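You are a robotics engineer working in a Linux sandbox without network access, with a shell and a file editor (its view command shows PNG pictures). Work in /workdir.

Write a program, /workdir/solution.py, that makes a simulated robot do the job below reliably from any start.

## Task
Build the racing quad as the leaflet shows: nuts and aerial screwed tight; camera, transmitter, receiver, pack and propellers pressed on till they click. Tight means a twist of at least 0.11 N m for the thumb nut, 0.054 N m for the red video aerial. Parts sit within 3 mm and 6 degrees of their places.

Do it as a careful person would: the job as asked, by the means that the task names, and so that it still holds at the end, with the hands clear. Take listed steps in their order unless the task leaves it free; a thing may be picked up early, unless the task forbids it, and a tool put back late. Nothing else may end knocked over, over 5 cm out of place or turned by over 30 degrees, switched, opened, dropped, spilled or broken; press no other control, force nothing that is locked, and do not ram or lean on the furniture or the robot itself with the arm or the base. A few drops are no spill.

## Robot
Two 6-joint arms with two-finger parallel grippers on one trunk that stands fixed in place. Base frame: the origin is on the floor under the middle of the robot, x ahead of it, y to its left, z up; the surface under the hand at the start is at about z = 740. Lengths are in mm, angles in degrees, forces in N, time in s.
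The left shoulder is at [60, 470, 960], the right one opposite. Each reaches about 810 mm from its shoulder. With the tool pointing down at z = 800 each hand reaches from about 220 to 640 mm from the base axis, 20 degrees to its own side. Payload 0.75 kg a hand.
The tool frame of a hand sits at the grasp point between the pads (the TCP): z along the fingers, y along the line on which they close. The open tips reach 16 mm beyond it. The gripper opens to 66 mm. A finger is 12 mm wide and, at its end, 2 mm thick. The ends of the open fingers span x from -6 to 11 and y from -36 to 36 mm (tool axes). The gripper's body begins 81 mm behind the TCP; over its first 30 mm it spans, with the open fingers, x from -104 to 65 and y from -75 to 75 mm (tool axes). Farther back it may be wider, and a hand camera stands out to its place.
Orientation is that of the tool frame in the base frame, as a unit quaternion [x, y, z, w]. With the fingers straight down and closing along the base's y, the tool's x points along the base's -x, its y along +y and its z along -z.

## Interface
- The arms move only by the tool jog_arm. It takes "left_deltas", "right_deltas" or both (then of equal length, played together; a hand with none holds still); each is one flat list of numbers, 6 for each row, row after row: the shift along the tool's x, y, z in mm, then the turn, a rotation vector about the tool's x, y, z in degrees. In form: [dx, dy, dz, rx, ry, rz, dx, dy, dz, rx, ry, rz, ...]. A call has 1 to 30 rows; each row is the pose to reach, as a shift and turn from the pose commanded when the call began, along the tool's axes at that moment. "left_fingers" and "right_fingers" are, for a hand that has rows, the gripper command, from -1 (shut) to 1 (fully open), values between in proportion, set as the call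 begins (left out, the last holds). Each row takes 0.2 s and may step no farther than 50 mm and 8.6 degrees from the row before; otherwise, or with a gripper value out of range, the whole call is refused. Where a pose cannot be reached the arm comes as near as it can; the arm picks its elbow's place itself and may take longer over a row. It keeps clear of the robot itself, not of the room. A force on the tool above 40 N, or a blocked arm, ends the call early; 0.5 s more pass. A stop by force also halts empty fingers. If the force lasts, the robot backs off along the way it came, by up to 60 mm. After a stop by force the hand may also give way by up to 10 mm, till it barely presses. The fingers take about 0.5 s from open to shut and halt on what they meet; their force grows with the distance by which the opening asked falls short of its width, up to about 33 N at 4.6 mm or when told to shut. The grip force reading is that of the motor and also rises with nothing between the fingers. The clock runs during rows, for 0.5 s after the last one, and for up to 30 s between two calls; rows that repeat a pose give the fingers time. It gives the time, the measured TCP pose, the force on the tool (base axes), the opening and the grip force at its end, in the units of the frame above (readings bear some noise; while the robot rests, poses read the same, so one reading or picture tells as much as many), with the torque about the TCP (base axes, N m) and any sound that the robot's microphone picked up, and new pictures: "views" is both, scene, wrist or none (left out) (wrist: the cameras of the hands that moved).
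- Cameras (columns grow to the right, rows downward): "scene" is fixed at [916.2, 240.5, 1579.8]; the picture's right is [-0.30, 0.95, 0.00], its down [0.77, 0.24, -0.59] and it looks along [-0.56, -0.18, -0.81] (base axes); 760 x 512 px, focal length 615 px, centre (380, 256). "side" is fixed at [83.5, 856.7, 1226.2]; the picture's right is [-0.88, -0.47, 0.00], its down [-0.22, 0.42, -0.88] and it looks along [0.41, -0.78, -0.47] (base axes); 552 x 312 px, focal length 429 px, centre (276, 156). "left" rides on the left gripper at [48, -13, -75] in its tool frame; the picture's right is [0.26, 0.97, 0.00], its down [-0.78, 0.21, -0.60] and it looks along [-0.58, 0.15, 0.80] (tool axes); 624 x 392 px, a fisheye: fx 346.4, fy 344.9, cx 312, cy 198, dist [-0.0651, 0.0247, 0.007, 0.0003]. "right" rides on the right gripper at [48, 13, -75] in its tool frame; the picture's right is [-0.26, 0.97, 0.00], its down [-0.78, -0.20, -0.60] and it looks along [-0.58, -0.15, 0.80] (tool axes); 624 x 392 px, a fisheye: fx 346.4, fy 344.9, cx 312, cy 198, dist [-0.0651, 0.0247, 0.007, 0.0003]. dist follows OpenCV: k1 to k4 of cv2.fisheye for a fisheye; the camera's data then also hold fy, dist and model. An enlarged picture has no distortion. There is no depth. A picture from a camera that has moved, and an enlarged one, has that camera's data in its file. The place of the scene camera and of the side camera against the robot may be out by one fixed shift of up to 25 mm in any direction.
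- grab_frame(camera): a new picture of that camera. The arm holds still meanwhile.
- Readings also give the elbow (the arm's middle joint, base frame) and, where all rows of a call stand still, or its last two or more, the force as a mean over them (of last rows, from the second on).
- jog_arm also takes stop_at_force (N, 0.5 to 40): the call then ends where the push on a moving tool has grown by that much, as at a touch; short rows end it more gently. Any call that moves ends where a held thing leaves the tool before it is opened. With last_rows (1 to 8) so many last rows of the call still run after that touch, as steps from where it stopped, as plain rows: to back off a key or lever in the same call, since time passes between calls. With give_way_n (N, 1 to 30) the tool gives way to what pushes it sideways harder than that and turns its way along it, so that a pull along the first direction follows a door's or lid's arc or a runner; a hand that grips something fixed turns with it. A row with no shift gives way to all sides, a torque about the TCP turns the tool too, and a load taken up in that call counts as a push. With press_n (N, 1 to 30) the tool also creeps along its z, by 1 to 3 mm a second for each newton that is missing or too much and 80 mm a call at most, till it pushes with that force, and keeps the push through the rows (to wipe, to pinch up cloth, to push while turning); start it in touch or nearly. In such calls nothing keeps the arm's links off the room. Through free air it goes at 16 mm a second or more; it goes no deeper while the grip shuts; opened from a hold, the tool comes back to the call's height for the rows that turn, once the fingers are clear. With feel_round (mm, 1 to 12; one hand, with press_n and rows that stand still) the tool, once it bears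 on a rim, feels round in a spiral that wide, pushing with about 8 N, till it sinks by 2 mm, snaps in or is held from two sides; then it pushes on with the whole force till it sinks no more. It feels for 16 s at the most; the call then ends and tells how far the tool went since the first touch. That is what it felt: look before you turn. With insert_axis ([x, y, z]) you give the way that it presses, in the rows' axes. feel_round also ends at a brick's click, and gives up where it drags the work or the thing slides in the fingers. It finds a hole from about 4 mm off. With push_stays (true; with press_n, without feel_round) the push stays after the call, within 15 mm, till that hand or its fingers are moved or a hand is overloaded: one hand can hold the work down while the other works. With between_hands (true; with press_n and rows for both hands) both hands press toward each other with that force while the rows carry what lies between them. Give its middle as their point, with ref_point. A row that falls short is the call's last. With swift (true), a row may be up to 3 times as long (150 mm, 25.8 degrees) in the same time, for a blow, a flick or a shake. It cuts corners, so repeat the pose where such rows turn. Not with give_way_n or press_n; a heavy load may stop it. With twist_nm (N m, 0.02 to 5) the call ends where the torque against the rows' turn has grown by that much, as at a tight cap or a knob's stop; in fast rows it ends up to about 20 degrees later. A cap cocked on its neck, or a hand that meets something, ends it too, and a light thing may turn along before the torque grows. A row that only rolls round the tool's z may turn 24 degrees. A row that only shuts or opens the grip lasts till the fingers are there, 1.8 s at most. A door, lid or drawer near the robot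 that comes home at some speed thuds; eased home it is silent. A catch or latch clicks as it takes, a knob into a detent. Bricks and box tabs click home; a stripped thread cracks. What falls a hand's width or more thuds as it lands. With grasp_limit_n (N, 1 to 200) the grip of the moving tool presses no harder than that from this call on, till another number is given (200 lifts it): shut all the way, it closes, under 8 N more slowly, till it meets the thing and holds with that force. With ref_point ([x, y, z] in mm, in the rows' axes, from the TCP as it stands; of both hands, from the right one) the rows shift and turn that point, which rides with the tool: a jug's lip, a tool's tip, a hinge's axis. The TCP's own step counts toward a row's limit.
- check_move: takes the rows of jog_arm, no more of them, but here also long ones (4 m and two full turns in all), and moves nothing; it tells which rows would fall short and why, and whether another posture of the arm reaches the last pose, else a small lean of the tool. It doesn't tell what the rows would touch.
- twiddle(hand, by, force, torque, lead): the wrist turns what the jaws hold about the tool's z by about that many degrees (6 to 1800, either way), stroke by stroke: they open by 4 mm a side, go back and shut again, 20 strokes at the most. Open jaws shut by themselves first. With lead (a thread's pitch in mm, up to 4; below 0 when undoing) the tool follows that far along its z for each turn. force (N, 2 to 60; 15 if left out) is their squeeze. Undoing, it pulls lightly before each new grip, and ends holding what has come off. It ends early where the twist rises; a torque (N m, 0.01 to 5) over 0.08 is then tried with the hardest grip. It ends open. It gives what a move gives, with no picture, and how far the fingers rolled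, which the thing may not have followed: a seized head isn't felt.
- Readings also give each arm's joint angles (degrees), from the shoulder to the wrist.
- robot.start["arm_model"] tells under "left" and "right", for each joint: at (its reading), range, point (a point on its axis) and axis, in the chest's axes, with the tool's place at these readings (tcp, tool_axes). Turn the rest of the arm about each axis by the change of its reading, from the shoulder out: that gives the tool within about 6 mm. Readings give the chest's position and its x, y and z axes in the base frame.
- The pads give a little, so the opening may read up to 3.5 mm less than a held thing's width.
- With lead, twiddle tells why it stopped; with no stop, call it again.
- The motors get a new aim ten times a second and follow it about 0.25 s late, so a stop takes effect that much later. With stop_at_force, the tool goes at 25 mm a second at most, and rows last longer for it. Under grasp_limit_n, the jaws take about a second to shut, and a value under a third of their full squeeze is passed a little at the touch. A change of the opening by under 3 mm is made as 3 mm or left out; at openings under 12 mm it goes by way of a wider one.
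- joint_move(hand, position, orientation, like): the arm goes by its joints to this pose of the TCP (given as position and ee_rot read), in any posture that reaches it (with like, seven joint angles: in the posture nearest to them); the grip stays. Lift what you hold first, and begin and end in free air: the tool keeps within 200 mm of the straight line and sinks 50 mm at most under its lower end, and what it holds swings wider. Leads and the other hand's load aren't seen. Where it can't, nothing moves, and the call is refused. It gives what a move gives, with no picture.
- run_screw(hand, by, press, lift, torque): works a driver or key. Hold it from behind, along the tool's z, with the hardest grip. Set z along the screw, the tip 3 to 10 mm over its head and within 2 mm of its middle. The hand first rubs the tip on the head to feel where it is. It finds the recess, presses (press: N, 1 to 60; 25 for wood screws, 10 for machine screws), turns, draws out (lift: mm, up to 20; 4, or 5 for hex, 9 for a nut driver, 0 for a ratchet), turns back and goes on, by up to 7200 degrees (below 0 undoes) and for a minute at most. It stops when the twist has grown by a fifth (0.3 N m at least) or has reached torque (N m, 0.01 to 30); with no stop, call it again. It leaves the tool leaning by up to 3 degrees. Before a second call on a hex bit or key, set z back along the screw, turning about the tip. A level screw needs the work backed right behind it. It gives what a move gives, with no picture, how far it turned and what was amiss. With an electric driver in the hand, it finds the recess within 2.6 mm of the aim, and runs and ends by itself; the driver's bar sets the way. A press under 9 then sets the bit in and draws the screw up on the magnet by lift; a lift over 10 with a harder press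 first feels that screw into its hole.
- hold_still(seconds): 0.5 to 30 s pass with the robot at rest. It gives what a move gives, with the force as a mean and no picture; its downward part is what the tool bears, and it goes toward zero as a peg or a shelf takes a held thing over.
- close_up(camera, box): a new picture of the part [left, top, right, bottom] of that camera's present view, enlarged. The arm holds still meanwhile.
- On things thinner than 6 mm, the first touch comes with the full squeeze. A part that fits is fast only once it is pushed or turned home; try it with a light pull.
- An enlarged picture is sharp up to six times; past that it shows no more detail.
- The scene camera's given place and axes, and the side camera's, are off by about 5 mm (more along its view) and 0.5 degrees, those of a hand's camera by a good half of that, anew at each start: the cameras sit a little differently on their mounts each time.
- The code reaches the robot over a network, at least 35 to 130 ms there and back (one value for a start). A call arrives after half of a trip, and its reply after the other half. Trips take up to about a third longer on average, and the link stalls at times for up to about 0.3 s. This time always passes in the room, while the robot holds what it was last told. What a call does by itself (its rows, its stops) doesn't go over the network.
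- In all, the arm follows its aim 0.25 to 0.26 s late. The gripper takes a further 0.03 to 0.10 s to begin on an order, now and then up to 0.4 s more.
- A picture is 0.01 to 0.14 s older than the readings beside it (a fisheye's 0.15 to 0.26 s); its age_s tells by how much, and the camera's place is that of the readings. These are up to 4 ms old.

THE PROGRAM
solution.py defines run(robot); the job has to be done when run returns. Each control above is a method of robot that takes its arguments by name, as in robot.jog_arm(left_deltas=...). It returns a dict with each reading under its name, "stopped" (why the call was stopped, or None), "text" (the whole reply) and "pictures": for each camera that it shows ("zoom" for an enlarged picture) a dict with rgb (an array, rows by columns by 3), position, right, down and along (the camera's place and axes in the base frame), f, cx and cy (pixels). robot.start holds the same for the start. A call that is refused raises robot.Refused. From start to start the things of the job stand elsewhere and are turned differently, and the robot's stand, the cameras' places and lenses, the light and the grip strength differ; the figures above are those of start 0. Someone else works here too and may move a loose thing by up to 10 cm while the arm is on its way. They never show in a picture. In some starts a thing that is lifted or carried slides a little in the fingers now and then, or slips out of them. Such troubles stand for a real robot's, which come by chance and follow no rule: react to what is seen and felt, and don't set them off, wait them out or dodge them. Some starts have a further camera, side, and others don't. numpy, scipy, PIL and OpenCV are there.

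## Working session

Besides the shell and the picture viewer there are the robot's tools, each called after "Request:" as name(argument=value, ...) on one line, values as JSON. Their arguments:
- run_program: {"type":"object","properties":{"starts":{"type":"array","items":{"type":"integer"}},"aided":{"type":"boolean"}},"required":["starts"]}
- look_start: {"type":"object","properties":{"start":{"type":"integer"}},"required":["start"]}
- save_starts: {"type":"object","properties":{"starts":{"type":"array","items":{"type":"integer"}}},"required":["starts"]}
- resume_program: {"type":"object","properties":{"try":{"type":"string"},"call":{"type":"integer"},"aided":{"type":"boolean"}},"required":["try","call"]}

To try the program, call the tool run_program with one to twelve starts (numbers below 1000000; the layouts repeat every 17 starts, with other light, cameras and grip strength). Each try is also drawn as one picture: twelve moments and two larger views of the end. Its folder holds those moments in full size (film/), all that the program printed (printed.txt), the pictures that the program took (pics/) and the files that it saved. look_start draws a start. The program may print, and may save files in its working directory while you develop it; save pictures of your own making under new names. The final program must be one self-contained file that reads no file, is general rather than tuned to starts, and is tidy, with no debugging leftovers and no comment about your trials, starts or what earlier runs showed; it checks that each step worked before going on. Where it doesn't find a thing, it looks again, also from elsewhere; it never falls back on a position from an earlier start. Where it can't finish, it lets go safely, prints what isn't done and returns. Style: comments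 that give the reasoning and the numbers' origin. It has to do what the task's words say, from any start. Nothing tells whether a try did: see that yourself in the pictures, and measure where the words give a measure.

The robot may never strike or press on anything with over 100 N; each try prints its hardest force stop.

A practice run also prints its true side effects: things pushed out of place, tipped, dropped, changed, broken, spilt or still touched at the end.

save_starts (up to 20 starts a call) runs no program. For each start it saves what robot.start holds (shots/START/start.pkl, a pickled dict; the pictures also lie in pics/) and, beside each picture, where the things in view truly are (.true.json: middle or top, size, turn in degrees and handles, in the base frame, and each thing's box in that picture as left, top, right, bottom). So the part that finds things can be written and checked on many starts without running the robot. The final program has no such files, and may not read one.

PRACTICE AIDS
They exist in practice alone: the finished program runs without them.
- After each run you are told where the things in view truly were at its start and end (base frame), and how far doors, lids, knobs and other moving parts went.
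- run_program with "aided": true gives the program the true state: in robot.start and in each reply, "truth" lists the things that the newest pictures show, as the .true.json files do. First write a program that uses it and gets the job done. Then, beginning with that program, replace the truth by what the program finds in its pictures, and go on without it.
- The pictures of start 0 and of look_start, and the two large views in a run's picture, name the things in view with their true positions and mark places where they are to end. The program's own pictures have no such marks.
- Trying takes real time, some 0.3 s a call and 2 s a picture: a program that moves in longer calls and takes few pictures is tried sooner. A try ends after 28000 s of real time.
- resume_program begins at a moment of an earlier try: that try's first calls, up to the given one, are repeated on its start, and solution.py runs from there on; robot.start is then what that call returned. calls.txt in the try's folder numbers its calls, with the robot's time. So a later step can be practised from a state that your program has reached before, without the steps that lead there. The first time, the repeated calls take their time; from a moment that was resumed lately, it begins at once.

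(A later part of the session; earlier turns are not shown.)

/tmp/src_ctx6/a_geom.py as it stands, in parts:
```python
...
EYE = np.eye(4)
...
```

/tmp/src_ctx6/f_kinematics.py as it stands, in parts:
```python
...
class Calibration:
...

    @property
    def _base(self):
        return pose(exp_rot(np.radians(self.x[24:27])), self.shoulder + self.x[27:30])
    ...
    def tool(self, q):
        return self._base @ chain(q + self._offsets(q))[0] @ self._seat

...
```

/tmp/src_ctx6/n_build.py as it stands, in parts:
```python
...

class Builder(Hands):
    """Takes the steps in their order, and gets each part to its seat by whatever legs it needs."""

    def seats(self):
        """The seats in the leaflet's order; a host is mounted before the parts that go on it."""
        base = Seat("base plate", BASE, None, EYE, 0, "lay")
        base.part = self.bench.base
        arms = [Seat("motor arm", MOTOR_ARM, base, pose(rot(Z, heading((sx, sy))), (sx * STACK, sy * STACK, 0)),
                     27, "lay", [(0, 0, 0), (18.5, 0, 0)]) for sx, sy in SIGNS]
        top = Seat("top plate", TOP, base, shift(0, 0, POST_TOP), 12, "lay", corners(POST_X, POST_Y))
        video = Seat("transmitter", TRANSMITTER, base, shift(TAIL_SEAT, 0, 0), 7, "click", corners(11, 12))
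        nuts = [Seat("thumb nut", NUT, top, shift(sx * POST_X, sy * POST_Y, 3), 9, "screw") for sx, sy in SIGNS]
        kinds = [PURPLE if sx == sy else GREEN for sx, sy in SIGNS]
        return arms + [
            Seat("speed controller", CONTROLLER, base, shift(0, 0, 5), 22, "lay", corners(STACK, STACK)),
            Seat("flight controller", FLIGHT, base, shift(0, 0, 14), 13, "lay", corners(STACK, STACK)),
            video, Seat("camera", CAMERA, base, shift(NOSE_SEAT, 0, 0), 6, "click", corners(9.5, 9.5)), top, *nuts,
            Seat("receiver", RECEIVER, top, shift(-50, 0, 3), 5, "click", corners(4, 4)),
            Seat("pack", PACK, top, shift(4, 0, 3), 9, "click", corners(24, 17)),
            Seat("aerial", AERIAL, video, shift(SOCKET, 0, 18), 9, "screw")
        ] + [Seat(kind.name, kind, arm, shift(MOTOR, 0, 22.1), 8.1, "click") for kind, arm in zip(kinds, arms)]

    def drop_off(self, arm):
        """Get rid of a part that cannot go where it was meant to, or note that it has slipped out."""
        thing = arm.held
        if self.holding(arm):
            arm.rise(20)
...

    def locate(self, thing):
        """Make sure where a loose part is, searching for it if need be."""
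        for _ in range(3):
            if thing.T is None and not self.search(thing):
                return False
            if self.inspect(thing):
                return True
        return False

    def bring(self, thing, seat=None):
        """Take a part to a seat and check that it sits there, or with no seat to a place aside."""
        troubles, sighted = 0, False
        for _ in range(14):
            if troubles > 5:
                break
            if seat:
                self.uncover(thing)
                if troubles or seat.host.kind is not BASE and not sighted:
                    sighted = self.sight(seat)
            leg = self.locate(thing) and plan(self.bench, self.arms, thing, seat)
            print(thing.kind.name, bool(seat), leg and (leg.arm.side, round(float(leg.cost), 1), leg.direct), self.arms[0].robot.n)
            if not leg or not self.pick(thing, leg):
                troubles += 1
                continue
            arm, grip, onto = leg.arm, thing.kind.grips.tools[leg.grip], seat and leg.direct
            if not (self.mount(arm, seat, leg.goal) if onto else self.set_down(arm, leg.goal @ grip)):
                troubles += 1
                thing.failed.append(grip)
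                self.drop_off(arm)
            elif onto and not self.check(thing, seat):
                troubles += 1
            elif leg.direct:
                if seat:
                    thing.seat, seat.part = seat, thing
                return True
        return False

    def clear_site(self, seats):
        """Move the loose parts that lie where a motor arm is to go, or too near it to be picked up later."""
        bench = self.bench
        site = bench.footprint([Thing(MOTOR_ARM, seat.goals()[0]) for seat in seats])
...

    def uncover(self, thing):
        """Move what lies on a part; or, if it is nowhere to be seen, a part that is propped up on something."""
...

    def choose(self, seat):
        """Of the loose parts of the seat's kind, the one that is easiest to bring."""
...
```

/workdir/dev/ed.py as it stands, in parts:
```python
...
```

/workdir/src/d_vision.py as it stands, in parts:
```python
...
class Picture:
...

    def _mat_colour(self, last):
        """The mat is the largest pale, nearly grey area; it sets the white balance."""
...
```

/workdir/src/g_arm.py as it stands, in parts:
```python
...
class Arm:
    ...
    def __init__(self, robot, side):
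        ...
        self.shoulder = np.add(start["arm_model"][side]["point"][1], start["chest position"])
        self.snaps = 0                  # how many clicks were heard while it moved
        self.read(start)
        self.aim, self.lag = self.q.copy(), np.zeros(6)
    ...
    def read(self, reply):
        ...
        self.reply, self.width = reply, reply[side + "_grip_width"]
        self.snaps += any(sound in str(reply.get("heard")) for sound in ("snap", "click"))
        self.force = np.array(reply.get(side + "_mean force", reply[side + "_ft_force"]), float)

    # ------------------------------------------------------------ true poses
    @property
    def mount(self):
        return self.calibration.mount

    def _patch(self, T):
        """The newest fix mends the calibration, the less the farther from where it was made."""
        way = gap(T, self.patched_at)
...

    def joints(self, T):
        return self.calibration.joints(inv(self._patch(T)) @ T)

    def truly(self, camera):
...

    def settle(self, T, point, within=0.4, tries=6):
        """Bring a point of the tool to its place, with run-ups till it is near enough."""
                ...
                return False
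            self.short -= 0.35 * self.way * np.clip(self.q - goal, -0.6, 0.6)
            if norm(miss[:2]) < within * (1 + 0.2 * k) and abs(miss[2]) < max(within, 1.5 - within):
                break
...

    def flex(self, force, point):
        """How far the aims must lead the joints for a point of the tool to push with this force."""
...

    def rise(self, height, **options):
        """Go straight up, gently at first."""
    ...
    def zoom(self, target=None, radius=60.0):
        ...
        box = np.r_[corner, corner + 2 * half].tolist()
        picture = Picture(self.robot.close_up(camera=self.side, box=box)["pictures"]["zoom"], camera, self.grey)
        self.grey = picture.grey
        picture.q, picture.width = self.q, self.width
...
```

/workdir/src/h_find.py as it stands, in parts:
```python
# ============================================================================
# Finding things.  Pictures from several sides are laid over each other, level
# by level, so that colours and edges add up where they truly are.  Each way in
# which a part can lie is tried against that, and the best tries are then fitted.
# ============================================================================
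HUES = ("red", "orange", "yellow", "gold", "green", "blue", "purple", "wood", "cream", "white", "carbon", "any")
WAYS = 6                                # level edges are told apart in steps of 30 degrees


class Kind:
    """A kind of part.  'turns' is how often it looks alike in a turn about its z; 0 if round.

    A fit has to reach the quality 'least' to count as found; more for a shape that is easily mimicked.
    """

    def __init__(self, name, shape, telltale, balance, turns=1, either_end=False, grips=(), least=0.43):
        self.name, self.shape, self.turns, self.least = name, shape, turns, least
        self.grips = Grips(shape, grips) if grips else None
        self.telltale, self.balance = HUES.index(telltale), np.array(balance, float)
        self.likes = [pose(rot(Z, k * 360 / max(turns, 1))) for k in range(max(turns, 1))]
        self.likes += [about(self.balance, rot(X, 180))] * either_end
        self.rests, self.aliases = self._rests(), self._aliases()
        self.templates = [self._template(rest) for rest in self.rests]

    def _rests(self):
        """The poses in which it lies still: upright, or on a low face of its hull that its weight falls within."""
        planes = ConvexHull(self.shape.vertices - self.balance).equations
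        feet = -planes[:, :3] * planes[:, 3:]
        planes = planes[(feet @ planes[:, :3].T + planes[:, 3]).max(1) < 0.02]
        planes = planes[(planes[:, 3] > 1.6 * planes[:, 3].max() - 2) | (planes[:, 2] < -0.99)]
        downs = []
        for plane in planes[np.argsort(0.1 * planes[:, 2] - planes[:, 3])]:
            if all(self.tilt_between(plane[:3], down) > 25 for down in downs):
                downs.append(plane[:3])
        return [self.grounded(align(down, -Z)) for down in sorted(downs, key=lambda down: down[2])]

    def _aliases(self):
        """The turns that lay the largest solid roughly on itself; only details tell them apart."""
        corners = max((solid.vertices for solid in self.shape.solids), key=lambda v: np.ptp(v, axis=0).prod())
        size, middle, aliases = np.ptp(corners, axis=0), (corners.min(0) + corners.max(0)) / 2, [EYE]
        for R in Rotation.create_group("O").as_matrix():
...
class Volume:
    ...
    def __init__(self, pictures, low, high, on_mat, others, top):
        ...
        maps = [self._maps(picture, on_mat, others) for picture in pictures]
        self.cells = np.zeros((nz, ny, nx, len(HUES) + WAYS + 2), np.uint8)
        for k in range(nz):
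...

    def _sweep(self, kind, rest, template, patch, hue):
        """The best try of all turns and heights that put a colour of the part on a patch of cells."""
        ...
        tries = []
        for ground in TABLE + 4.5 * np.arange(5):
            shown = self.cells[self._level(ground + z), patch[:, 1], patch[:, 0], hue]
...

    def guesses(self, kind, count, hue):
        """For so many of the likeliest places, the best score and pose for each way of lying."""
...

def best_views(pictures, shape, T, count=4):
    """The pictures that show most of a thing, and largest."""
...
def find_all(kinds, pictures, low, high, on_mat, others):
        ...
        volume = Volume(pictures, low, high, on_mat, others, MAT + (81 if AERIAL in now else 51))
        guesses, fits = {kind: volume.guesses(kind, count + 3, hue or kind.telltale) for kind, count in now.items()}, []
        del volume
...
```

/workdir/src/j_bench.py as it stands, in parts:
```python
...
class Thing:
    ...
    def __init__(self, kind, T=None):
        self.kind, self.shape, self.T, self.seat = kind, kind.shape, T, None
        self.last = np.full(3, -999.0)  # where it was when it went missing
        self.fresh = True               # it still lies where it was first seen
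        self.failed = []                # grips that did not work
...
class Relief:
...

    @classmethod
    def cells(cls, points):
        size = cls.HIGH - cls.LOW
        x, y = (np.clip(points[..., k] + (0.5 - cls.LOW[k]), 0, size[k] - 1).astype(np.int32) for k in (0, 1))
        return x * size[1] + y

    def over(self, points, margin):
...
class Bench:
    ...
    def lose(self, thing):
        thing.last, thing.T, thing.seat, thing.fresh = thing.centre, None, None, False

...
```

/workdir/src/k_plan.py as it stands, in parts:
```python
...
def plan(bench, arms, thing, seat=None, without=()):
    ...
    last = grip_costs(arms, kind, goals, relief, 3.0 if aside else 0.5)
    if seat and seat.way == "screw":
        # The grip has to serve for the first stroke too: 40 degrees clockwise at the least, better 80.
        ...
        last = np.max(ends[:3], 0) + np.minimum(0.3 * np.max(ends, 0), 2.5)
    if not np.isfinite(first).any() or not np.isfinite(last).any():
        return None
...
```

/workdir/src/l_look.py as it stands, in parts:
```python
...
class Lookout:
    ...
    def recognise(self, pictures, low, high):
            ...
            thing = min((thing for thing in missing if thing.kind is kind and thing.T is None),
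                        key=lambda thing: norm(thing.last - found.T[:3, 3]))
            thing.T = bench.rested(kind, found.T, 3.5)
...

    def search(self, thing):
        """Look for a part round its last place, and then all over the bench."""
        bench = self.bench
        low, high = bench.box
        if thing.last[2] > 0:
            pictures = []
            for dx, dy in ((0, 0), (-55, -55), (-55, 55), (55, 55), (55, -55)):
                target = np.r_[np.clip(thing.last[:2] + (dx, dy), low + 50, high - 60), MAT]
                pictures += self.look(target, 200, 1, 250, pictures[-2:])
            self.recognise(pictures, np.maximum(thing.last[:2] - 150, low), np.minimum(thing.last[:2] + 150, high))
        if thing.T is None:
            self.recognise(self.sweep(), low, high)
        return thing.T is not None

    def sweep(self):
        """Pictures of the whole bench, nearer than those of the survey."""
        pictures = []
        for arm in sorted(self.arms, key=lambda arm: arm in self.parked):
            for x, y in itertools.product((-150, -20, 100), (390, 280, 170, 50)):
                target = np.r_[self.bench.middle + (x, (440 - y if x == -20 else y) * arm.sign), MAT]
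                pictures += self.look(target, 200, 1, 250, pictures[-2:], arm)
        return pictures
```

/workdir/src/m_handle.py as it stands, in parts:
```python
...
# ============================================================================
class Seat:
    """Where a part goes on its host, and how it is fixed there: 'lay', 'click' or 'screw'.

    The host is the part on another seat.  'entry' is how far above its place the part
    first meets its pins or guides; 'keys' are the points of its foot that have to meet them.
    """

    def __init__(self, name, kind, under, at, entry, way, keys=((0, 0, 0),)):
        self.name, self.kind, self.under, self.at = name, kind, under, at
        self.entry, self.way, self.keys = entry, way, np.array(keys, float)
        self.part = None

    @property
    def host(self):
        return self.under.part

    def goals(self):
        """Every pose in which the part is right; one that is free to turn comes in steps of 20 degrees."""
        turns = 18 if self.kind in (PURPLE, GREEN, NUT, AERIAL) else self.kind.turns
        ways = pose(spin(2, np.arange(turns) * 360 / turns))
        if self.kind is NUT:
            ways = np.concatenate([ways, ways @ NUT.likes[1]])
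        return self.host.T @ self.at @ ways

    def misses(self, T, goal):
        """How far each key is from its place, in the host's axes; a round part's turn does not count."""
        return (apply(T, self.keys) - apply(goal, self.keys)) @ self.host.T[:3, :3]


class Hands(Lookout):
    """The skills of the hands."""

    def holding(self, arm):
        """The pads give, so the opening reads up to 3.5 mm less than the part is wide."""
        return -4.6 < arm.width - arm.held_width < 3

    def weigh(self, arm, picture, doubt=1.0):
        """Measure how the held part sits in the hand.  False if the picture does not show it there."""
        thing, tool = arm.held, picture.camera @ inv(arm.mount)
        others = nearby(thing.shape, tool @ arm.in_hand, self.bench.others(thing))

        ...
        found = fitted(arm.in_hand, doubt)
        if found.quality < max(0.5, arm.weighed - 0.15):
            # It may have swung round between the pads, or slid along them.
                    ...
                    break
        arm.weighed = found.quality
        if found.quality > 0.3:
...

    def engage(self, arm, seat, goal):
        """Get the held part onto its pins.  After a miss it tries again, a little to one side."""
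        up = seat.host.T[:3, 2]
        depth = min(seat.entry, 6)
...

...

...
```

```bash
cd /workdir && python3 - <<'E'
exec(open('dev/ed.py').read())
# ---- sounds
sub('g','''        self.snaps = 0                  # how many clicks were heard while it moved
''','''        self.clicks = 0                 # clips heard to take, less those heard to let go
''')
sub('g','''        self.snaps += any(sound in str(reply.get("heard")) for sound in ("snap", "click"))
        self.force = np.array(reply.get(side + "_mean force", reply[side + "_ft_force"]), float)
''','''        self.force = np.array(reply.get(side + "_mean force", reply[side + "_ft_force"]), float)
        # Only the last joint is nearly free of friction, so only the torque about its axis is of use.
        self.twist = float(read[:3, 2] @ reply[side + "_torque"])
        self.listen(reply)

    def listen(self, reply):
        heard = str(reply.get("heard"))
        self.clicks += heard.count("snap") + heard.count("click") - heard.count("pop")
''')
sub('g','''        picture = Picture(self.robot.close_up(camera=self.side, box=box)["pictures"]["zoom"], camera, self.grey)
''','''        reply = self.robot.close_up(camera=self.side, box=box)
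        self.listen(reply)
        picture = Picture(reply["pictures"]["zoom"], camera, self.grey)
''')
cut('g','    def flex(self','    def rise(','''    def flex(self, force, point, q=None):
        """How far the aims must lead the joints for a point of the tool to push with this force."""
        q = self.q if q is None else q
        torques = np.degrees(jacobian(q, apply(chain(q)[0], point))[3:].T @ force) / 1000
        return np.degrees(torques / self.STIFFNESS)

    def swing(self, path, point, push=0.0, mend=0.0):
        """Go evenly along a path, a row for each pose, pushing down on the way.

        'mend' is added to the aims by and by.  Joints that hardly move are left stuck where they are.
        """
        aims = []
        for k, (last, q) in enumerate(zip(path, path[1:])):
            moving = np.abs(q - last) > 0.05
            self.way = np.where(moving, np.sign(q - last), self.way)
            self.lag = np.where(moving, self._trail(q, self.way)[0], self.lag)
            slack = q - self.lag + mend * (k + 1) / (len(path) - 1)
            aims.append(slack + self.flex(-push * Z, point, q))
        return self.send(aims + [slack])

''')
sub('g','''            self.short -= 0.35 * self.way * np.clip(self.q - goal, -0.6, 0.6)
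''','''            self.lag = goal - aim
            self.short -= 0.35 * self.way * np.clip(self.q - goal, -0.6, 0.6)
''')
sub('g','within=0.4, tries=6','within=0.5, tries=6')
sub('f','''    @property
    def _seat(self):''','''    @property
    def flange(self):''')
s=open('src/f_kinematics.py').read().replace('self._seat','self.flange');open('src/f_kinematics.py','w').write(s)
sub('g','''    def joints(self, T):
        return self.calibration.joints(inv(self._patch(T)) @ T)
''','''    def joints(self, T, near=None):
        """The readings for a pose, or for an array of poses near one."""
        return self.calibration.joints(inv(self._patch(T if near is None else near)) @ T)
''')
# ---- raised search
sub('h','def _sweep(self, kind, rest, template, patch, hue):','def _sweep(self, kind, rest, template, patch, hue, floor):')
sub('h','for ground in TABLE + 4.5 * np.arange(5):','for ground in np.arange(TABLE, floor + 1, 4.5):')
cut('h','    def guesses(self','def best_views','''    def guesses(self, kind, count, hue, floor):
        """For so many of the likeliest places up to a floor, the best score and pose for each way of lying."""
        patches = self._patches(hue, floor - 4 + kind.shape.vertices[:, 2].max())
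        places = [sorted((self._sweep(kind, *pair, patch, hue, floor) for pair in zip(kind.rests, kind.templates)),
                         key=lambda one: -one[0]) for patch in patches]
        kept = []
        for tries in sorted(places, key=lambda tries: -tries[0][0]):
            if len(kept) < count and all(kind.apart(tries[0][1], other[0][1]) > 12 for other in kept):
                kept.append([one for one in tries if one[0] > 0.75 * tries[0][0]])
        return [sorted((self._climb(kind, *one[1:]) for one in tries), key=lambda one: -one[0]) for tries in kept]


''')
sub('h','''volume.guesses(kind, count + 3, hue or kind.telltale) for kind, count in now.items()}, []''','''volume.guesses(kind, count + 3, hue or kind.telltale, MAT + 9)
                         for kind, count in now.items()}, []''')
sub('h','''        self.cells = np.zeros((nz''','''        Picture.forget()
        self.cells = np.zeros((nz''')
sub('d','''    def _mat_colour(self, last):''','''    @classmethod
    def forget(cls):
        while cls.RECENT:
            cls.RECENT.pop()._copies.clear()

    def _mat_colour(self, last):''')
open('src/h_find.py','a').write('''def find_fallen(kind, T, pictures, on_mat, others):
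    """The fit of a part that fell from this pose and may lie on other things, or None.

    Nothing is masked now, so there are more false guesses; those inside known things are left out.
    """
    centre = apply(T, kind.balance)
    reach = kind.shape.radius + 90
    volume = Volume(pictures, centre[:2] - reach, centre[:2] + reach, on_mat, [], MAT + 130)
    places = [[pose for _, pose in tries[:3]] for tries in volume.guesses(kind, 12, kind.telltale, MAT + 50)]
    # It may also have come straight down, and then it can lean on anything.
    template = kind.template(pose(T[:3, :3]))
    falls = [volume.climb(kind, about(centre - fall * Z, rot(*tip)) @ shift(0, 0, -fall) @ T, template)
             for fall in np.arange(0, centre[2] - MAT, 7) for tip in ((X, 0), (X, 18), (X, -18), (Y, 18), (Y, -18))]
    places += [[pose] for _, pose in sorted(falls, key=lambda one: -one[0])[:5]]
    fits = [best_fit(kind, guesses, pictures, others) for guesses in places
            if not any(shape is kind.shape and kind.apart(guesses[0], at) < 10 for shape, at in others)]
    return max(filter(None, fits), key=lambda found: (found.quality - 0.3) * found.length ** 0.7, default=None)


''')
s=open('src/h_find.py').read().replace('_template(','template(').replace('_climb(','climb(').replace('[[pose for _, pose in tries[:3]]','[[at for _, at in tries[:3]]').replace('[[pose] for _, pose in sorted(falls','[[at] for _, at in sorted(falls');open('src/h_find.py','w').write(s)
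sub('j','''        self.last = np.full(3, -999.0)  # where it was when it went missing
''','''        self.last = shift(0, 0, -999)   # where it was when it went missing
''')
sub('j','thing.last, thing.T, thing.seat, thing.fresh = thing.centre, None','thing.last, thing.T, thing.seat, thing.fresh = thing.T, None')
sub('l','norm(thing.last - found.T[:3, 3])','norm((thing.last - found.T)[:3, 3])')
cut('l','    def search(self','    def sweep(','''    def search(self, thing):
        """Look for a part round its last place, on top of other things too, and then all over the bench."""
        bench, kind = self.bench, thing.kind
        low, high = bench.box
        last = apply(thing.last, thing.shape.centre)
        if last[2] > 0:
            pictures = []
            for dx, dy in ((0, 0), (-55, -55), (-55, 55), (55, 55), (55, -55)):
                target = np.r_[np.clip(last[:2] + (dx, dy), low + 50, high - 60), MAT]
                pictures += self.look(target, 200, 1, 250, pictures[-2:])
            self.recognise(pictures, np.maximum(last[:2] - 150, low), np.minimum(last[:2] + 150, high))
            if thing.T is None:
                pictures += self.look(np.r_[last[:2], MAT + 25], 110, 3, 190)
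                found = find_fallen(kind, thing.last, pictures, bench.on_mat, bench.others())
                note(what='fallen', q=found and found.quality, T=found and found.T)
                thing.T = found and found.T
        if thing.T is None:
            self.recognise(self.sweep(), low, high)
        return thing.T is not None

''')
# ---- seats
cut('m','class Seat:','class Hands','''class Seat:
    """Where a part goes on its host, and how it is fixed there: 'lay', 'click' or 'screw'.

    The host is the part on another seat.  The part first meets its pins or guides 'entry' mm above its
    place, and merely laid on them it 'rests' so high.  'keys' are the points of its foot that have to meet them.
    """

    def __init__(self, kind, under, at, way, entry, rests=0.0, keys=((0, 0, 0),)):
        self.name, self.kind, self.under, self.at = kind.name, kind, under, at
        self.way, self.entry, self.rests, self.keys = way, entry, rests, np.array(keys, float)
        self.part, self.done = None, False

    @property
    def host(self):
        return self.under.part

    def goals(self):
        """Every pose in which the part is right; one that is free to turn comes in steps of 20 degrees."""
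        turns = 18 if self.kind in (PURPLE, GREEN, NUT, AERIAL) else self.kind.turns
        ways = pose(spin(2, np.arange(turns) * 360 / turns))
        if self.kind is NUT:
            ways = np.concatenate([ways, ways @ NUT.likes[1]])
        return self.host.T @ self.at @ ways

    def nearest(self, T):
        return min(self.goals(), key=lambda goal: turn_of(inv(goal) @ T))

    def misses(self, T, goal):
        """How far each key is from its place, in the host's axes; a round part's turn does not count."""
        return (apply(T, self.keys) - apply(goal, self.keys)) @ self.host.T[:3, :3]

    def holds(self, T):
        """Whether a part in this pose is on its pins or in its guides, with a margin to the task's 3 mm and 6 degrees."""
        goal = self.nearest(T)
        misses = self.misses(T, goal)
        misses[:, 2] -= np.clip(misses[:, 2], 0, self.rests)
        return np.abs(misses).max() < 1.8 and angle(T[:3, 2], goal[:3, 2]) < (4 if self.way == "lay" else 8)


''')
cut('m','        if found.quality < max(0.5, arm.weighed','        arm.weighed = found','''        if found.quality < max(0.5, arm.weighed - 0.2):
            # It may have swung round between the pads, or slid along them; but that has to explain much more.
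            swings = [about(PAD, rot(Y, turn)) for turn in range(-48, 49, 8)]
            slides = [shift(x, 0, z) for x in (-6, 0, 6) for z in (-5, 0, 5)]
            start, least, length = arm.in_hand, found.quality + 0.12, 0.6 * found.length
            for moves in (swings, slides, swings[4:9]):
                best = max((fitted(move @ start, 2.5) for move in moves), key=lambda one: one.quality * (one.length > length))
                start = inv(tool) @ best.T
                if best.quality > least and best.length > length:
                    found, least = best, best.quality
                if found.quality > 0.65:
                    break
''')
cut('m','    def engage(self',None,'''    def engage(self, arm, seat, goal):
        """Get the held part onto its pins.  After a miss it tries again, a little to one side."""
        up, key = seat.host.T[:3, 2], apply(arm.in_hand, seat.keys[0])
        low = max(seat.entry - 6, seat.rests)
        start = shift((seat.entry + 3) * up) @ goal @ inv(arm.in_hand)
        if not (self.fits(arm, goal) and self.travel(arm, arm.above(start, key)) and self.snap_held(arm, seat)):
            return False
        for attempt in range(7):
            offset = rot(Z, 137 * attempt) @ X * 0.4 * np.sqrt(max(attempt - 1, 0))
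            if not self.aim(arm, seat, goal, offset):
                return False
            clicks = arm.clicks
            arm.creep(-up * (self.height(arm, seat, goal) - low + 1.5 * (low == seat.rests)))
            by_reading = self.height(arm, seat, goal)
            if not self.snap_held(arm, seat, 1.5, False):
                return False
            note(what='engage', misses=seat.misses(arm.tool @ arm.in_hand, goal), reading=by_reading, force=arm.force)
            if self.height(arm, seat, goal) < 0.55 * seat.entry + 0.45 * low or arm.clicks != clicks:
                return True
            arm.rise(12)
        return False

    def press(self, arm, point):
        """Push straight down at a point of the tool, harder and harder, till something clicks.

        Push fits need up to 30 N, and the joints' friction takes a few more.
        """
        rest, last, clicks = arm.aim.copy(), 0.0, arm.clicks
        for force in (6, 12, 18, 24, 30, 35):
            arm.send([rest + arm.flex(-f * Z, point) for f in (*np.linspace(last, force, 5)[1:], force, force)])
            last = force
            note(what='press', force=force, read=arm.force, heard=arm.reply.get('heard'), at=apply(arm.tool, point))
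            if arm.clicks > clicks or arm.reply["stopped"]:
                break
        if not arm.reply["stopped"]:
            arm.send([rest + arm.flex(-f * Z, point) for f in np.linspace(last, 0, 4)[1:]])

    def mount(self, arm, seat, goal):
        """Put the held part on its seat and let go.  False if it is still in the hand, or was lost."""
        clicks = arm.clicks
        if not self.engage(arm, seat, goal):
            return False
        for push in (0.5, 2, 4) if seat.way == "lay" else ():
            arm.creep(-seat.host.T[:3, 2] * (self.height(arm, seat, goal) + push), 2.5)
            self.snap_held(arm, seat, 1.5, False)
            note(what='down', misses=seat.misses(arm.tool @ arm.in_hand, goal), force=arm.force)
            if self.height(arm, seat, goal) < 1.2:
                break
        if seat.way == "click" and arm.clicks <= clicks:
            self.press(arm, PAD)
        self.release(arm)
        return True

    def sight(self, seat):
        """Measure a seat's host afresh: the base plate has play in its jig, and each part on its pins."""
        host = seat.host
        pictures = self.look(apply(host.T, seat.at[:3, 3]), 75, 2, 170)
        others = nearby(host.shape, host.T, self.bench.others(host))
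        found = fit(host.shape, host.T, pictures, belief((0.7, 0.7, 2), 1), 3, others, 900)
        if found.quality < 0.5:
            wider = fit(host.shape, host.T, pictures, belief((2, 2, 5), 4), 9, others, 900)
            found = wider if wider.quality > found.quality + 0.08 else found
        note(what='sight', q=found.quality, off=gap(found.T, host.T))
        if found.quality > 0.4:
            self.bench.move(host, found.T)
        return found.quality > 0.4

    def check(self, thing, seat):
        """Look at a part that was put on its seat.  True if it sits there."""
        host, radius = seat.host, max(thing.shape.radius + 20, 70)
        goal = seat.nearest(thing.T)
        pictures = self.look(thing.centre, radius, 2, max(165, 2.2 * radius), host=host)
        others = nearby(thing.shape, goal, self.bench.others(thing))
        starts = (goal, thing.T) + (shift(0, 0, seat.rests) @ goal,) * (seat.way == "screw")
        found = max((fit(thing.shape, T, pictures, belief(3, 2), 3, others, 900) for T in starts),
                    key=lambda one: one.quality)
        note(what='check', q=found.quality, misses=seat.misses(found.T, goal), turn=turn_of(inv(goal) @ found.T), tilt=angle(found.T[:3, 2], goal[:3, 2]))
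        on_host = inv(host.T) @ found.T
        seen = [picture.host.T for picture in pictures if picture.host.edges > 0.45]
        if seen:
            self.bench.move(host, between(seen[0], seen[-1], 0.5))
        thing.T = host.T @ on_host
        return found.quality > 0.35 and seat.holds(thing.T)


''')
open('src/mm_fix.py','w').write('''# ============================================================================
# Screwing, and pushing home with the fingertips.
# ============================================================================
# Where the pads take hold (height and width), the twist to reach, and the squeeze while it runs and at the end.
# The twists are about twice those asked for.  The pads hold 1.7 times the squeeze at the rim, so the
# first squeeze slips before it does harm, and the second a little beyond that twist.
Thread = collections.namedtuple("Thread", "height width twist running tightening")
THREADS = {NUT: Thread(8, 13.8, 0.19, 15, 27), AERIAL: Thread(63, 18, 0.11, 13, 15)}
LEAD = 0.7 / 360                        # mm a degree, on both threads
TIPS = np.array([(x, y, 16.0) for x in FINGER_CUTS[0][1:3] for y in (-1, 1)])
# A point on each part's top to push on; pushing on the aerial seats the transmitter under it.
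CROWNS = {CAMERA: (-4, 0, 24), TRANSMITTER: (-6.5, 0, 16.5), AERIAL: (0, 0, 74.1), RECEIVER: (0, 0, 13),
          PACK: (0, 0, 26), PURPLE: (0, 0, 8.9), GREEN: (0, 0, 8.9)}


class Fixer(Hands):
    """Makes parts fast that stand on their seats."""

    def stroke(self, thing, centre):
        """The arm, the first pose and the degrees of the longest clockwise stroke round an upright axis.

        The far threads are out of reach with the fingers straight down.  There the hand leans,
        and the whole arm carries it round the axis.
        """
        leans, turns = np.arange(-45, 46, 5), np.arange(0, -360, -5)
        R = spin(2, turns) @ spin(1, leans)[:, None] @ DOWN
        # Upright, the part is held on the last joint's very axis, so that no other joint has to move.
        pads = PAD * Z + 2 * X * (leans != 0)[:, None, None]
        links = pose(R, centre - (R @ pads[..., None])[..., 0]).reshape(-1, 4, 4)
        relief, choices = self.bench.relief(thing), []
        for arm in self.arms:
            tools = links @ arm.calibration.flange
            cost = awkwardness(arm, tools)
            free = cost < 9
            free[free] = np.isfinite(relief.crowding(tools[free], np.full(free.sum(), THREADS[thing.kind].width), 3))
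            runs = np.cumprod([np.roll(free.reshape(R.shape[:2]), -k, 1) for k in range(67)], 0).sum(0)
            worth = (5 * runs - 1.5 * np.abs(leans)[:, None]).ravel() - 1.5 * np.where(free, cost, np.inf)
            best = worth.argmax()
            choices.append((worth[best] - 15 * (arm in self.parked), arm, tools[best], 5 * (runs.ravel()[best] - 1)))
        return max(choices, key=lambda choice: choice[0])[1:]

    def screw(self, thing, seat, height):
        """Turn a part that stands so high on its thread, stroke by stroke.  True once it is tight."""
        thread = THREADS[thing.kind]
        centre = apply(seat.host.T, seat.at[:3, 3]) + thread.height * Z
        arm, tool, stroke = self.stroke(thing, centre)
        pad, opening, upright = apply(inv(tool), centre), thread.width + 8, -tool[2, 2]
        note(what='stroke', side=arm.side, lean=angle(tool[:3, 2], -Z), degrees=stroke)
        if stroke < 30 or not self.travel(arm, arm.above(shift(0, 0, height) @ tool, pad), opening):
            return False
        self.snap(arm, centre, 60, seat.host)
        left, tight, twists, mend = height / LEAD, False, [0.0], np.zeros(6)

        def arc(first, last, left):
            """Joint angles every 6 degrees at most, sinking with the thread; 'left' degrees remain at the first."""
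            turns = np.linspace(first, last, int(abs(last - first) / 6.01) + 2)
            heights = LEAD * np.maximum(left - np.maximum(turns - first, 0), 0)
            R = spin(2, -turns)
            return arm.joints(pose(R, centre + heights[:, None] * Z - R @ centre) @ tool, tool)

        while left > -720 and not tight:
            start = shift(0, 0, LEAD * max(left, 0)) @ tool
            miss = apply(arm.tool, pad) - apply(start, pad)
            if (norm(miss[:2]) > 1.6 or abs(miss[2]) > 2.2) and not arm.settle(start, pad, 0.7, 3):
                break
            # Near the end it goes in short steps and reads the twist after each: slipping pads would drag the quad.
            careful = left < 200 or twists[-1] > 0.6 * thread.twist
            arm.fingers(0, grasp_limit_n=thread.tightening if careful else thread.running)
            turned, arm.held_width = 0, thread.width
            while turned < stroke and self.holding(arm) and not tight:
                step = min(15 if careful else left - 150, stroke - turned)
                arm.swing(arc(turned, turned + step, left), pad, 4)
                turned, left = turned + step, left - step
                twists.append(arm.twist / upright)
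                tight = careful and (np.mean(twists[-2:]) > thread.twist and min(twists[-2:]) > 0.7 * thread.twist
                                     or np.mean(twists[-5:]) > 0.8 * thread.twist)
                note(what='turn', left=left, step=step, twist=twists[-1], width=arm.width, force=arm.force, miss=miss,
                     off=apply(arm.tool, pad) - centre - LEAD * max(left, 0) * Z)
                if not careful or arm.reply["stopped"]:
                    break
            gripped = self.holding(arm) and not arm.reply["stopped"]
            arm.fingers(opening)
            if tight or not gripped:
                break
            back = arc(turned, 0, left)
            arm.swing(back, pad, 0, mend)
            mend += 0.5 * np.clip(back[-1] - arm.q, -0.6, 0.6) * (np.abs(back[-1] - back[0]) > 0.5)
        arm.fingers(opening, grasp_limit_n=200)
        arm.rise(40)
        thing.T = shift(0, 0, LEAD * max(left, 0)) @ seat.nearest(thing.T)
        return bool(tight)

    def fasten(self, thing, seat):
        """Screw a part down, and look whether it is down.  False if it has come off its thread."""
        height = seat.rests
        for _ in range(3):
            tight = self.screw(thing, seat, height)
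            counted = seat.misses(thing.T, seat.nearest(thing.T))[0, 2]
            there = self.check(thing, seat)
            height = seat.misses(thing.T, seat.nearest(thing.T))[0, 2]
            seat.done = tight and (there and height < 1.3 or counted < 0.5)
            if seat.done or not there:
                return seat.done or tight
            height = float(np.clip(height, 0, seat.rests))
        return True

    def push(self, thing, attempt):
        """Press on a part's top with the shut fingers; each attempt holds the hand a little otherwise."""
        point = apply(thing.T, CROWNS[thing.kind])
        if thing.kind is AERIAL:
            point += 1.5 * unit((thing.seat.host.centre - point) * (1, 1, 0))
        turn, lean, roll = (a.ravel() for a in np.meshgrid(
            np.arange(0, 360, 20), (0, 12, 22, 32, 42), np.arange(0, 360, 30)))
        R = spin(2, turn) @ spin(1, lean) @ spin(2, roll) @ DOWN
        shares = np.exp(-(R[:, 2] @ TIPS.T) / 0.5)
        touch = shares @ TIPS / shares.sum(1, keepdims=True)
        tools = pose(R, point - (R @ touch[..., None])[..., 0])
        costs = np.array([awkwardness(arm, tools) + 0.5 * (arm in self.parked) for arm in self.arms])
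        near = np.nonzero(costs.min(0) < costs.min() + 5)[0]
        costs = costs[:, near] + self.bench.relief().crowding(shift(0, 0, 2.5) @ tools[near], np.zeros(len(near)), 0) \\
            + 0.3 * attempt * np.random.default_rng(attempt).random(len(near))
        if not np.isfinite(costs).any():
            return
        a, k = np.unravel_index(costs.argmin(), costs.shape)
        arm, hover, touch = self.arms[a], shift(0, 0, 3) @ tools[near[k]], touch[near[k]]
        if self.travel(arm, arm.above(hover, touch), 22):
            self.snap(arm, point, 70, thing)
            arm.fingers(0)
            if arm.settle(hover, touch, 0.8, 3):
                arm.creep((point - apply(arm.tool, touch) - Z) * Z)
                self.press(arm, touch)
            arm.rise(30)

    @property
    def clicks(self):
        return sum(arm.clicks for arm in self.arms)

    def latch(self, seat, due):
        """Push parts home till as many clips hold as should; first this seat's part, then those around it.

        The aerial is a long lever on the transmitter, whose clip mostly lets go while the aerial is screwed on.
        """
        clipped = [thing for thing in self.bench.things if thing.seat and thing.kind in CROWNS]
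        clipped = [thing for thing in clipped if thing.seat is not seat
                   and not any(other.seat.host is thing for other in clipped)]
        clipped.sort(key=lambda thing: norm(thing.centre - seat.part.centre))
        own = [seat.part] * (6 if seat.kind is AERIAL else 3 if seat.way == "click" else 0)
        for attempt, thing in enumerate(own + clipped * (seat.way != "click")):
            if self.clicks >= due:
                break
            self.push(thing, attempt)
            note(what='push', clicks=self.clicks, due=due)
        return self.clicks >= due


''')
cut('k','    if seat and seat.way == "screw":','    if not np.isfinite(first)','')
cut('n','    def seats(self):','    def drop_off','''    def seats(self):
        """The seats in the leaflet's order; a host is mounted before the parts that go on it."""
        base = Seat(BASE, None, EYE, "lay", 0)
        base.part = self.bench.base
        arms = [Seat(MOTOR_ARM, base, pose(rot(Z, heading((sx, sy))), (sx * STACK, sy * STACK, 0)), "lay", 27,
                     keys=[(0, 0, 0), (18.5, 0, 0)]) for sx, sy in SIGNS]
        top = Seat(TOP, base, shift(0, 0, POST_TOP), "lay", 12, keys=corners(POST_X, POST_Y))
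        video = Seat(TRANSMITTER, base, shift(TAIL_SEAT, 0, 0), "click", 7, 1, corners(11, 12))
        return [
            *arms,
            Seat(CONTROLLER, base, shift(0, 0, 5), "lay", 22, keys=corners(STACK, STACK)),
            Seat(FLIGHT, base, shift(0, 0, 14), "lay", 13, keys=corners(STACK, STACK)),
            video,
            Seat(CAMERA, base, shift(NOSE_SEAT, 0, 0), "click", 6, 1, corners(9.5, 9.5)),
            top,
            *(Seat(NUT, top, shift(sx * POST_X, sy * POST_Y, 3), "screw", 9, 4.5) for sx, sy in SIGNS),
            Seat(RECEIVER, top, shift(-50, 0, 3), "click", 5, 1.5, corners(4, 4)),
            Seat(PACK, top, shift(4, 0, 3), "click", 9, 1.5, corners(24, 17)),
            Seat(AERIAL, video, shift(SOCKET, 0, 20), "screw", 7, 2.8),
            *(Seat(PURPLE if sx == sy else GREEN, arm, shift(MOTOR, 0, 22.1), "click", 8.1, 2)
              for (sx, sy), arm in zip(SIGNS, arms))]

''')
cut('n','    def locate(self','    def clear_site','''    def locate(self, thing):
        """Make sure where a loose part is, searching for it if need be."""
        for _ in range(3):
            if thing.T is None and not self.search(thing):
                return False
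            if self.inspect(thing):
                return True
        return False

    def carry(self, thing, seat):
        """One leg of a part's way.  True if it has arrived, False if it is part of the way, None after a mishap."""
        leg = plan(self.bench, self.arms, thing, seat)
        print(thing.kind.name, bool(seat), leg and (leg.arm.side, round(float(leg.cost), 1), leg.direct), self.arms[0].robot.n)
        if not leg or not self.pick(thing, leg):
            return None
        arm, grip = leg.arm, thing.kind.grips.tools[leg.grip]
        if self.mount(arm, seat, leg.goal) if seat and leg.direct else self.set_down(arm, leg.goal @ grip):
            return leg.direct
        if self.holding(arm):
            thing.failed.append(grip)
        self.drop_off(arm)
        return None

    def confirm(self, thing, seat, clicked):
        """Make sure that a part is on its seat, screwing it down if it is of that kind."""
        if seat.way == "screw":
            return self.fasten(thing, seat)
        seat.done = clicked or self.check(thing, seat)
        return seat.done

    def bring(self, thing, seat=None):
        """Take a part to a seat, or with no seat to a place aside."""
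        troubles, unseen = 0, 0
        for leg in range(20):
            if troubles > 7 or unseen > 2:
                break
            if seat:
                self.uncover(thing, unseen)
                if troubles or seat.host.kind is not BASE and not leg:
                    self.sight(seat)
            if not self.locate(thing):
                unseen += 1
                continue
            # A part that slipped out over its seat may have fallen into place.
            clicks = self.clicks
            arrived = seat and seat.holds(thing.T) or self.carry(thing, seat)
            if arrived and (not seat or self.confirm(thing, seat, seat.way == "click" and self.clicks > clicks)):
                if seat:
                    thing.seat, seat.part = seat, thing
                return True
            troubles += arrived is not False
        return False

''')
cut('n','    def uncover(self','    def choose','''    def uncover(self, thing, sought):
        """Move what lies on a part.  One that is nowhere to be seen may be under the top plate."""
        bench = self.bench
        for other in sorted(bench.loose(), key=lambda other: -other.shape.radius):
            if other is thing or other.kind not in (TOP, PACK, MOTOR_ARM, CONTROLLER, FLIGHT):
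                continue
            if thing.T is None:
                covers = other.kind is TOP and (sought or thing.fresh and other.T[2, 2] < 0.9995)
            else:
                over = Relief(bench.heights([other])).maps[2]
                points = apply(thing.T, thing.shape.face_points)
                covers = (over.take(Relief.cells(points)) > points[:, 2].max()).mean() > 0.12
            if covers:
                place = other.T
                if self.bring(other) and thing.T is None:
                    thing.last = place
                return

''')
sub('n','class Builder(Hands):','class Builder(Fixer):')
s=open('src/n_build.py').read().rstrip()+'''

    def fill(self, seat):
        """Do one seat.  False if its part is not on it, so that nothing more can be built on."""
        due = self.clicks + (seat.way == "click")
        if not self.bring(self.choose(seat), seat):
            return False
        seat.done = self.latch(seat, due) and seat.done
        return True


''';open('src/n_build.py','w').write(s)
E
grep -n "snaps\|\.clicked\|_seat\b" src/*.py; python3 build.py exp/e16.py; cat dev/t_plan.py | head -30
```

```text
exec(open('/workdir/dev/t_find.py').read().split("if __name__")[0])
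class A:
    def __init__(s,k,lay):
        s.side=('left','right')[k];s.shoulder=np.array([60,470.*(1-2*k),960]);s.mount=S[lay]['mount'][k];s.calibration=Calibration(s.shoulder,s.mount);s.calibration.x=S[lay]['x'][k]
def bench_of(lay):
    fr,found=pickle.load(open(f'dev/found/found{lay}.pkl','rb'));B=Bench(fr[:2,3],fr)
    for n,T,q in found: next(t for t in B.things if t.kind.name==n and t.T is None).T=B.rested(next(k for k in KIT if k.name==n),T,3.5)
    f=f'/tmp/clutter{lay}.pkl'
    if not os.path.exists(f):
        B.note_clutter(load(lay)[0]);pickle.dump((B.ground,B.bare),open(f,'wb'))
    B.ground,B.bare=pickle.load(open(f,'rb'));return B,[A(0,lay),A(1,lay)]
THR=9
def yaws(T,n=24): return T@pose(spin(2,np.arange(n)*360/n))
def steps(B):
    b=B.base.T
    for sx,sy in SIGNS: yield MOTOR_ARM,(b@pose(rot(Z,heading((sx,sy))),(sx*STACK,sy*STACK,0)))[None]
    for k,p in ((CONTROLLER,(0,0,5)),(FLIGHT,(0,0,14)),(TRANSMITTER,(TAIL_SEAT,0,0)),(CAMERA,(NOSE_SEAT,0,0)),(TOP,(0,0,29))): yield k,(b@shift(p))[None]
    for sx,sy in SIGNS: G=yaws(b@shift(sx*POST_X,sy*POST_Y,32),1);yield NUT,np.r_[G,G@NUT.likes[1]]
    yield RECEIVER,yaws(b@shift(-50,0,32),4)
    yield PACK,(b@shift(4,0,32))[None]
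    yield AERIAL,yaws(b@shift(76.8,0,18),1)
    for sx,sy in SIGNS: yield PURPLE if sx==sy else GREEN,yaws(b@shift(sx*82.4,sy*82.4,22.1))
if __name__=='__main__':
  for lay in map(int,sys.argv[1:]):
    B,arms=bench_of(lay);t0=time.time();out=[]
    for kind,goals in steps(B):
        C=[t for t in B.things if t.kind is kind and t.T is not None and t.seat is None]
        if not C: out.append(kind.name[:5]+' unseen');continue
        th=min(C,key=lambda t:norm(t.centre-goals[0][:3,3]));txt=''
        for leg in range(5):
```

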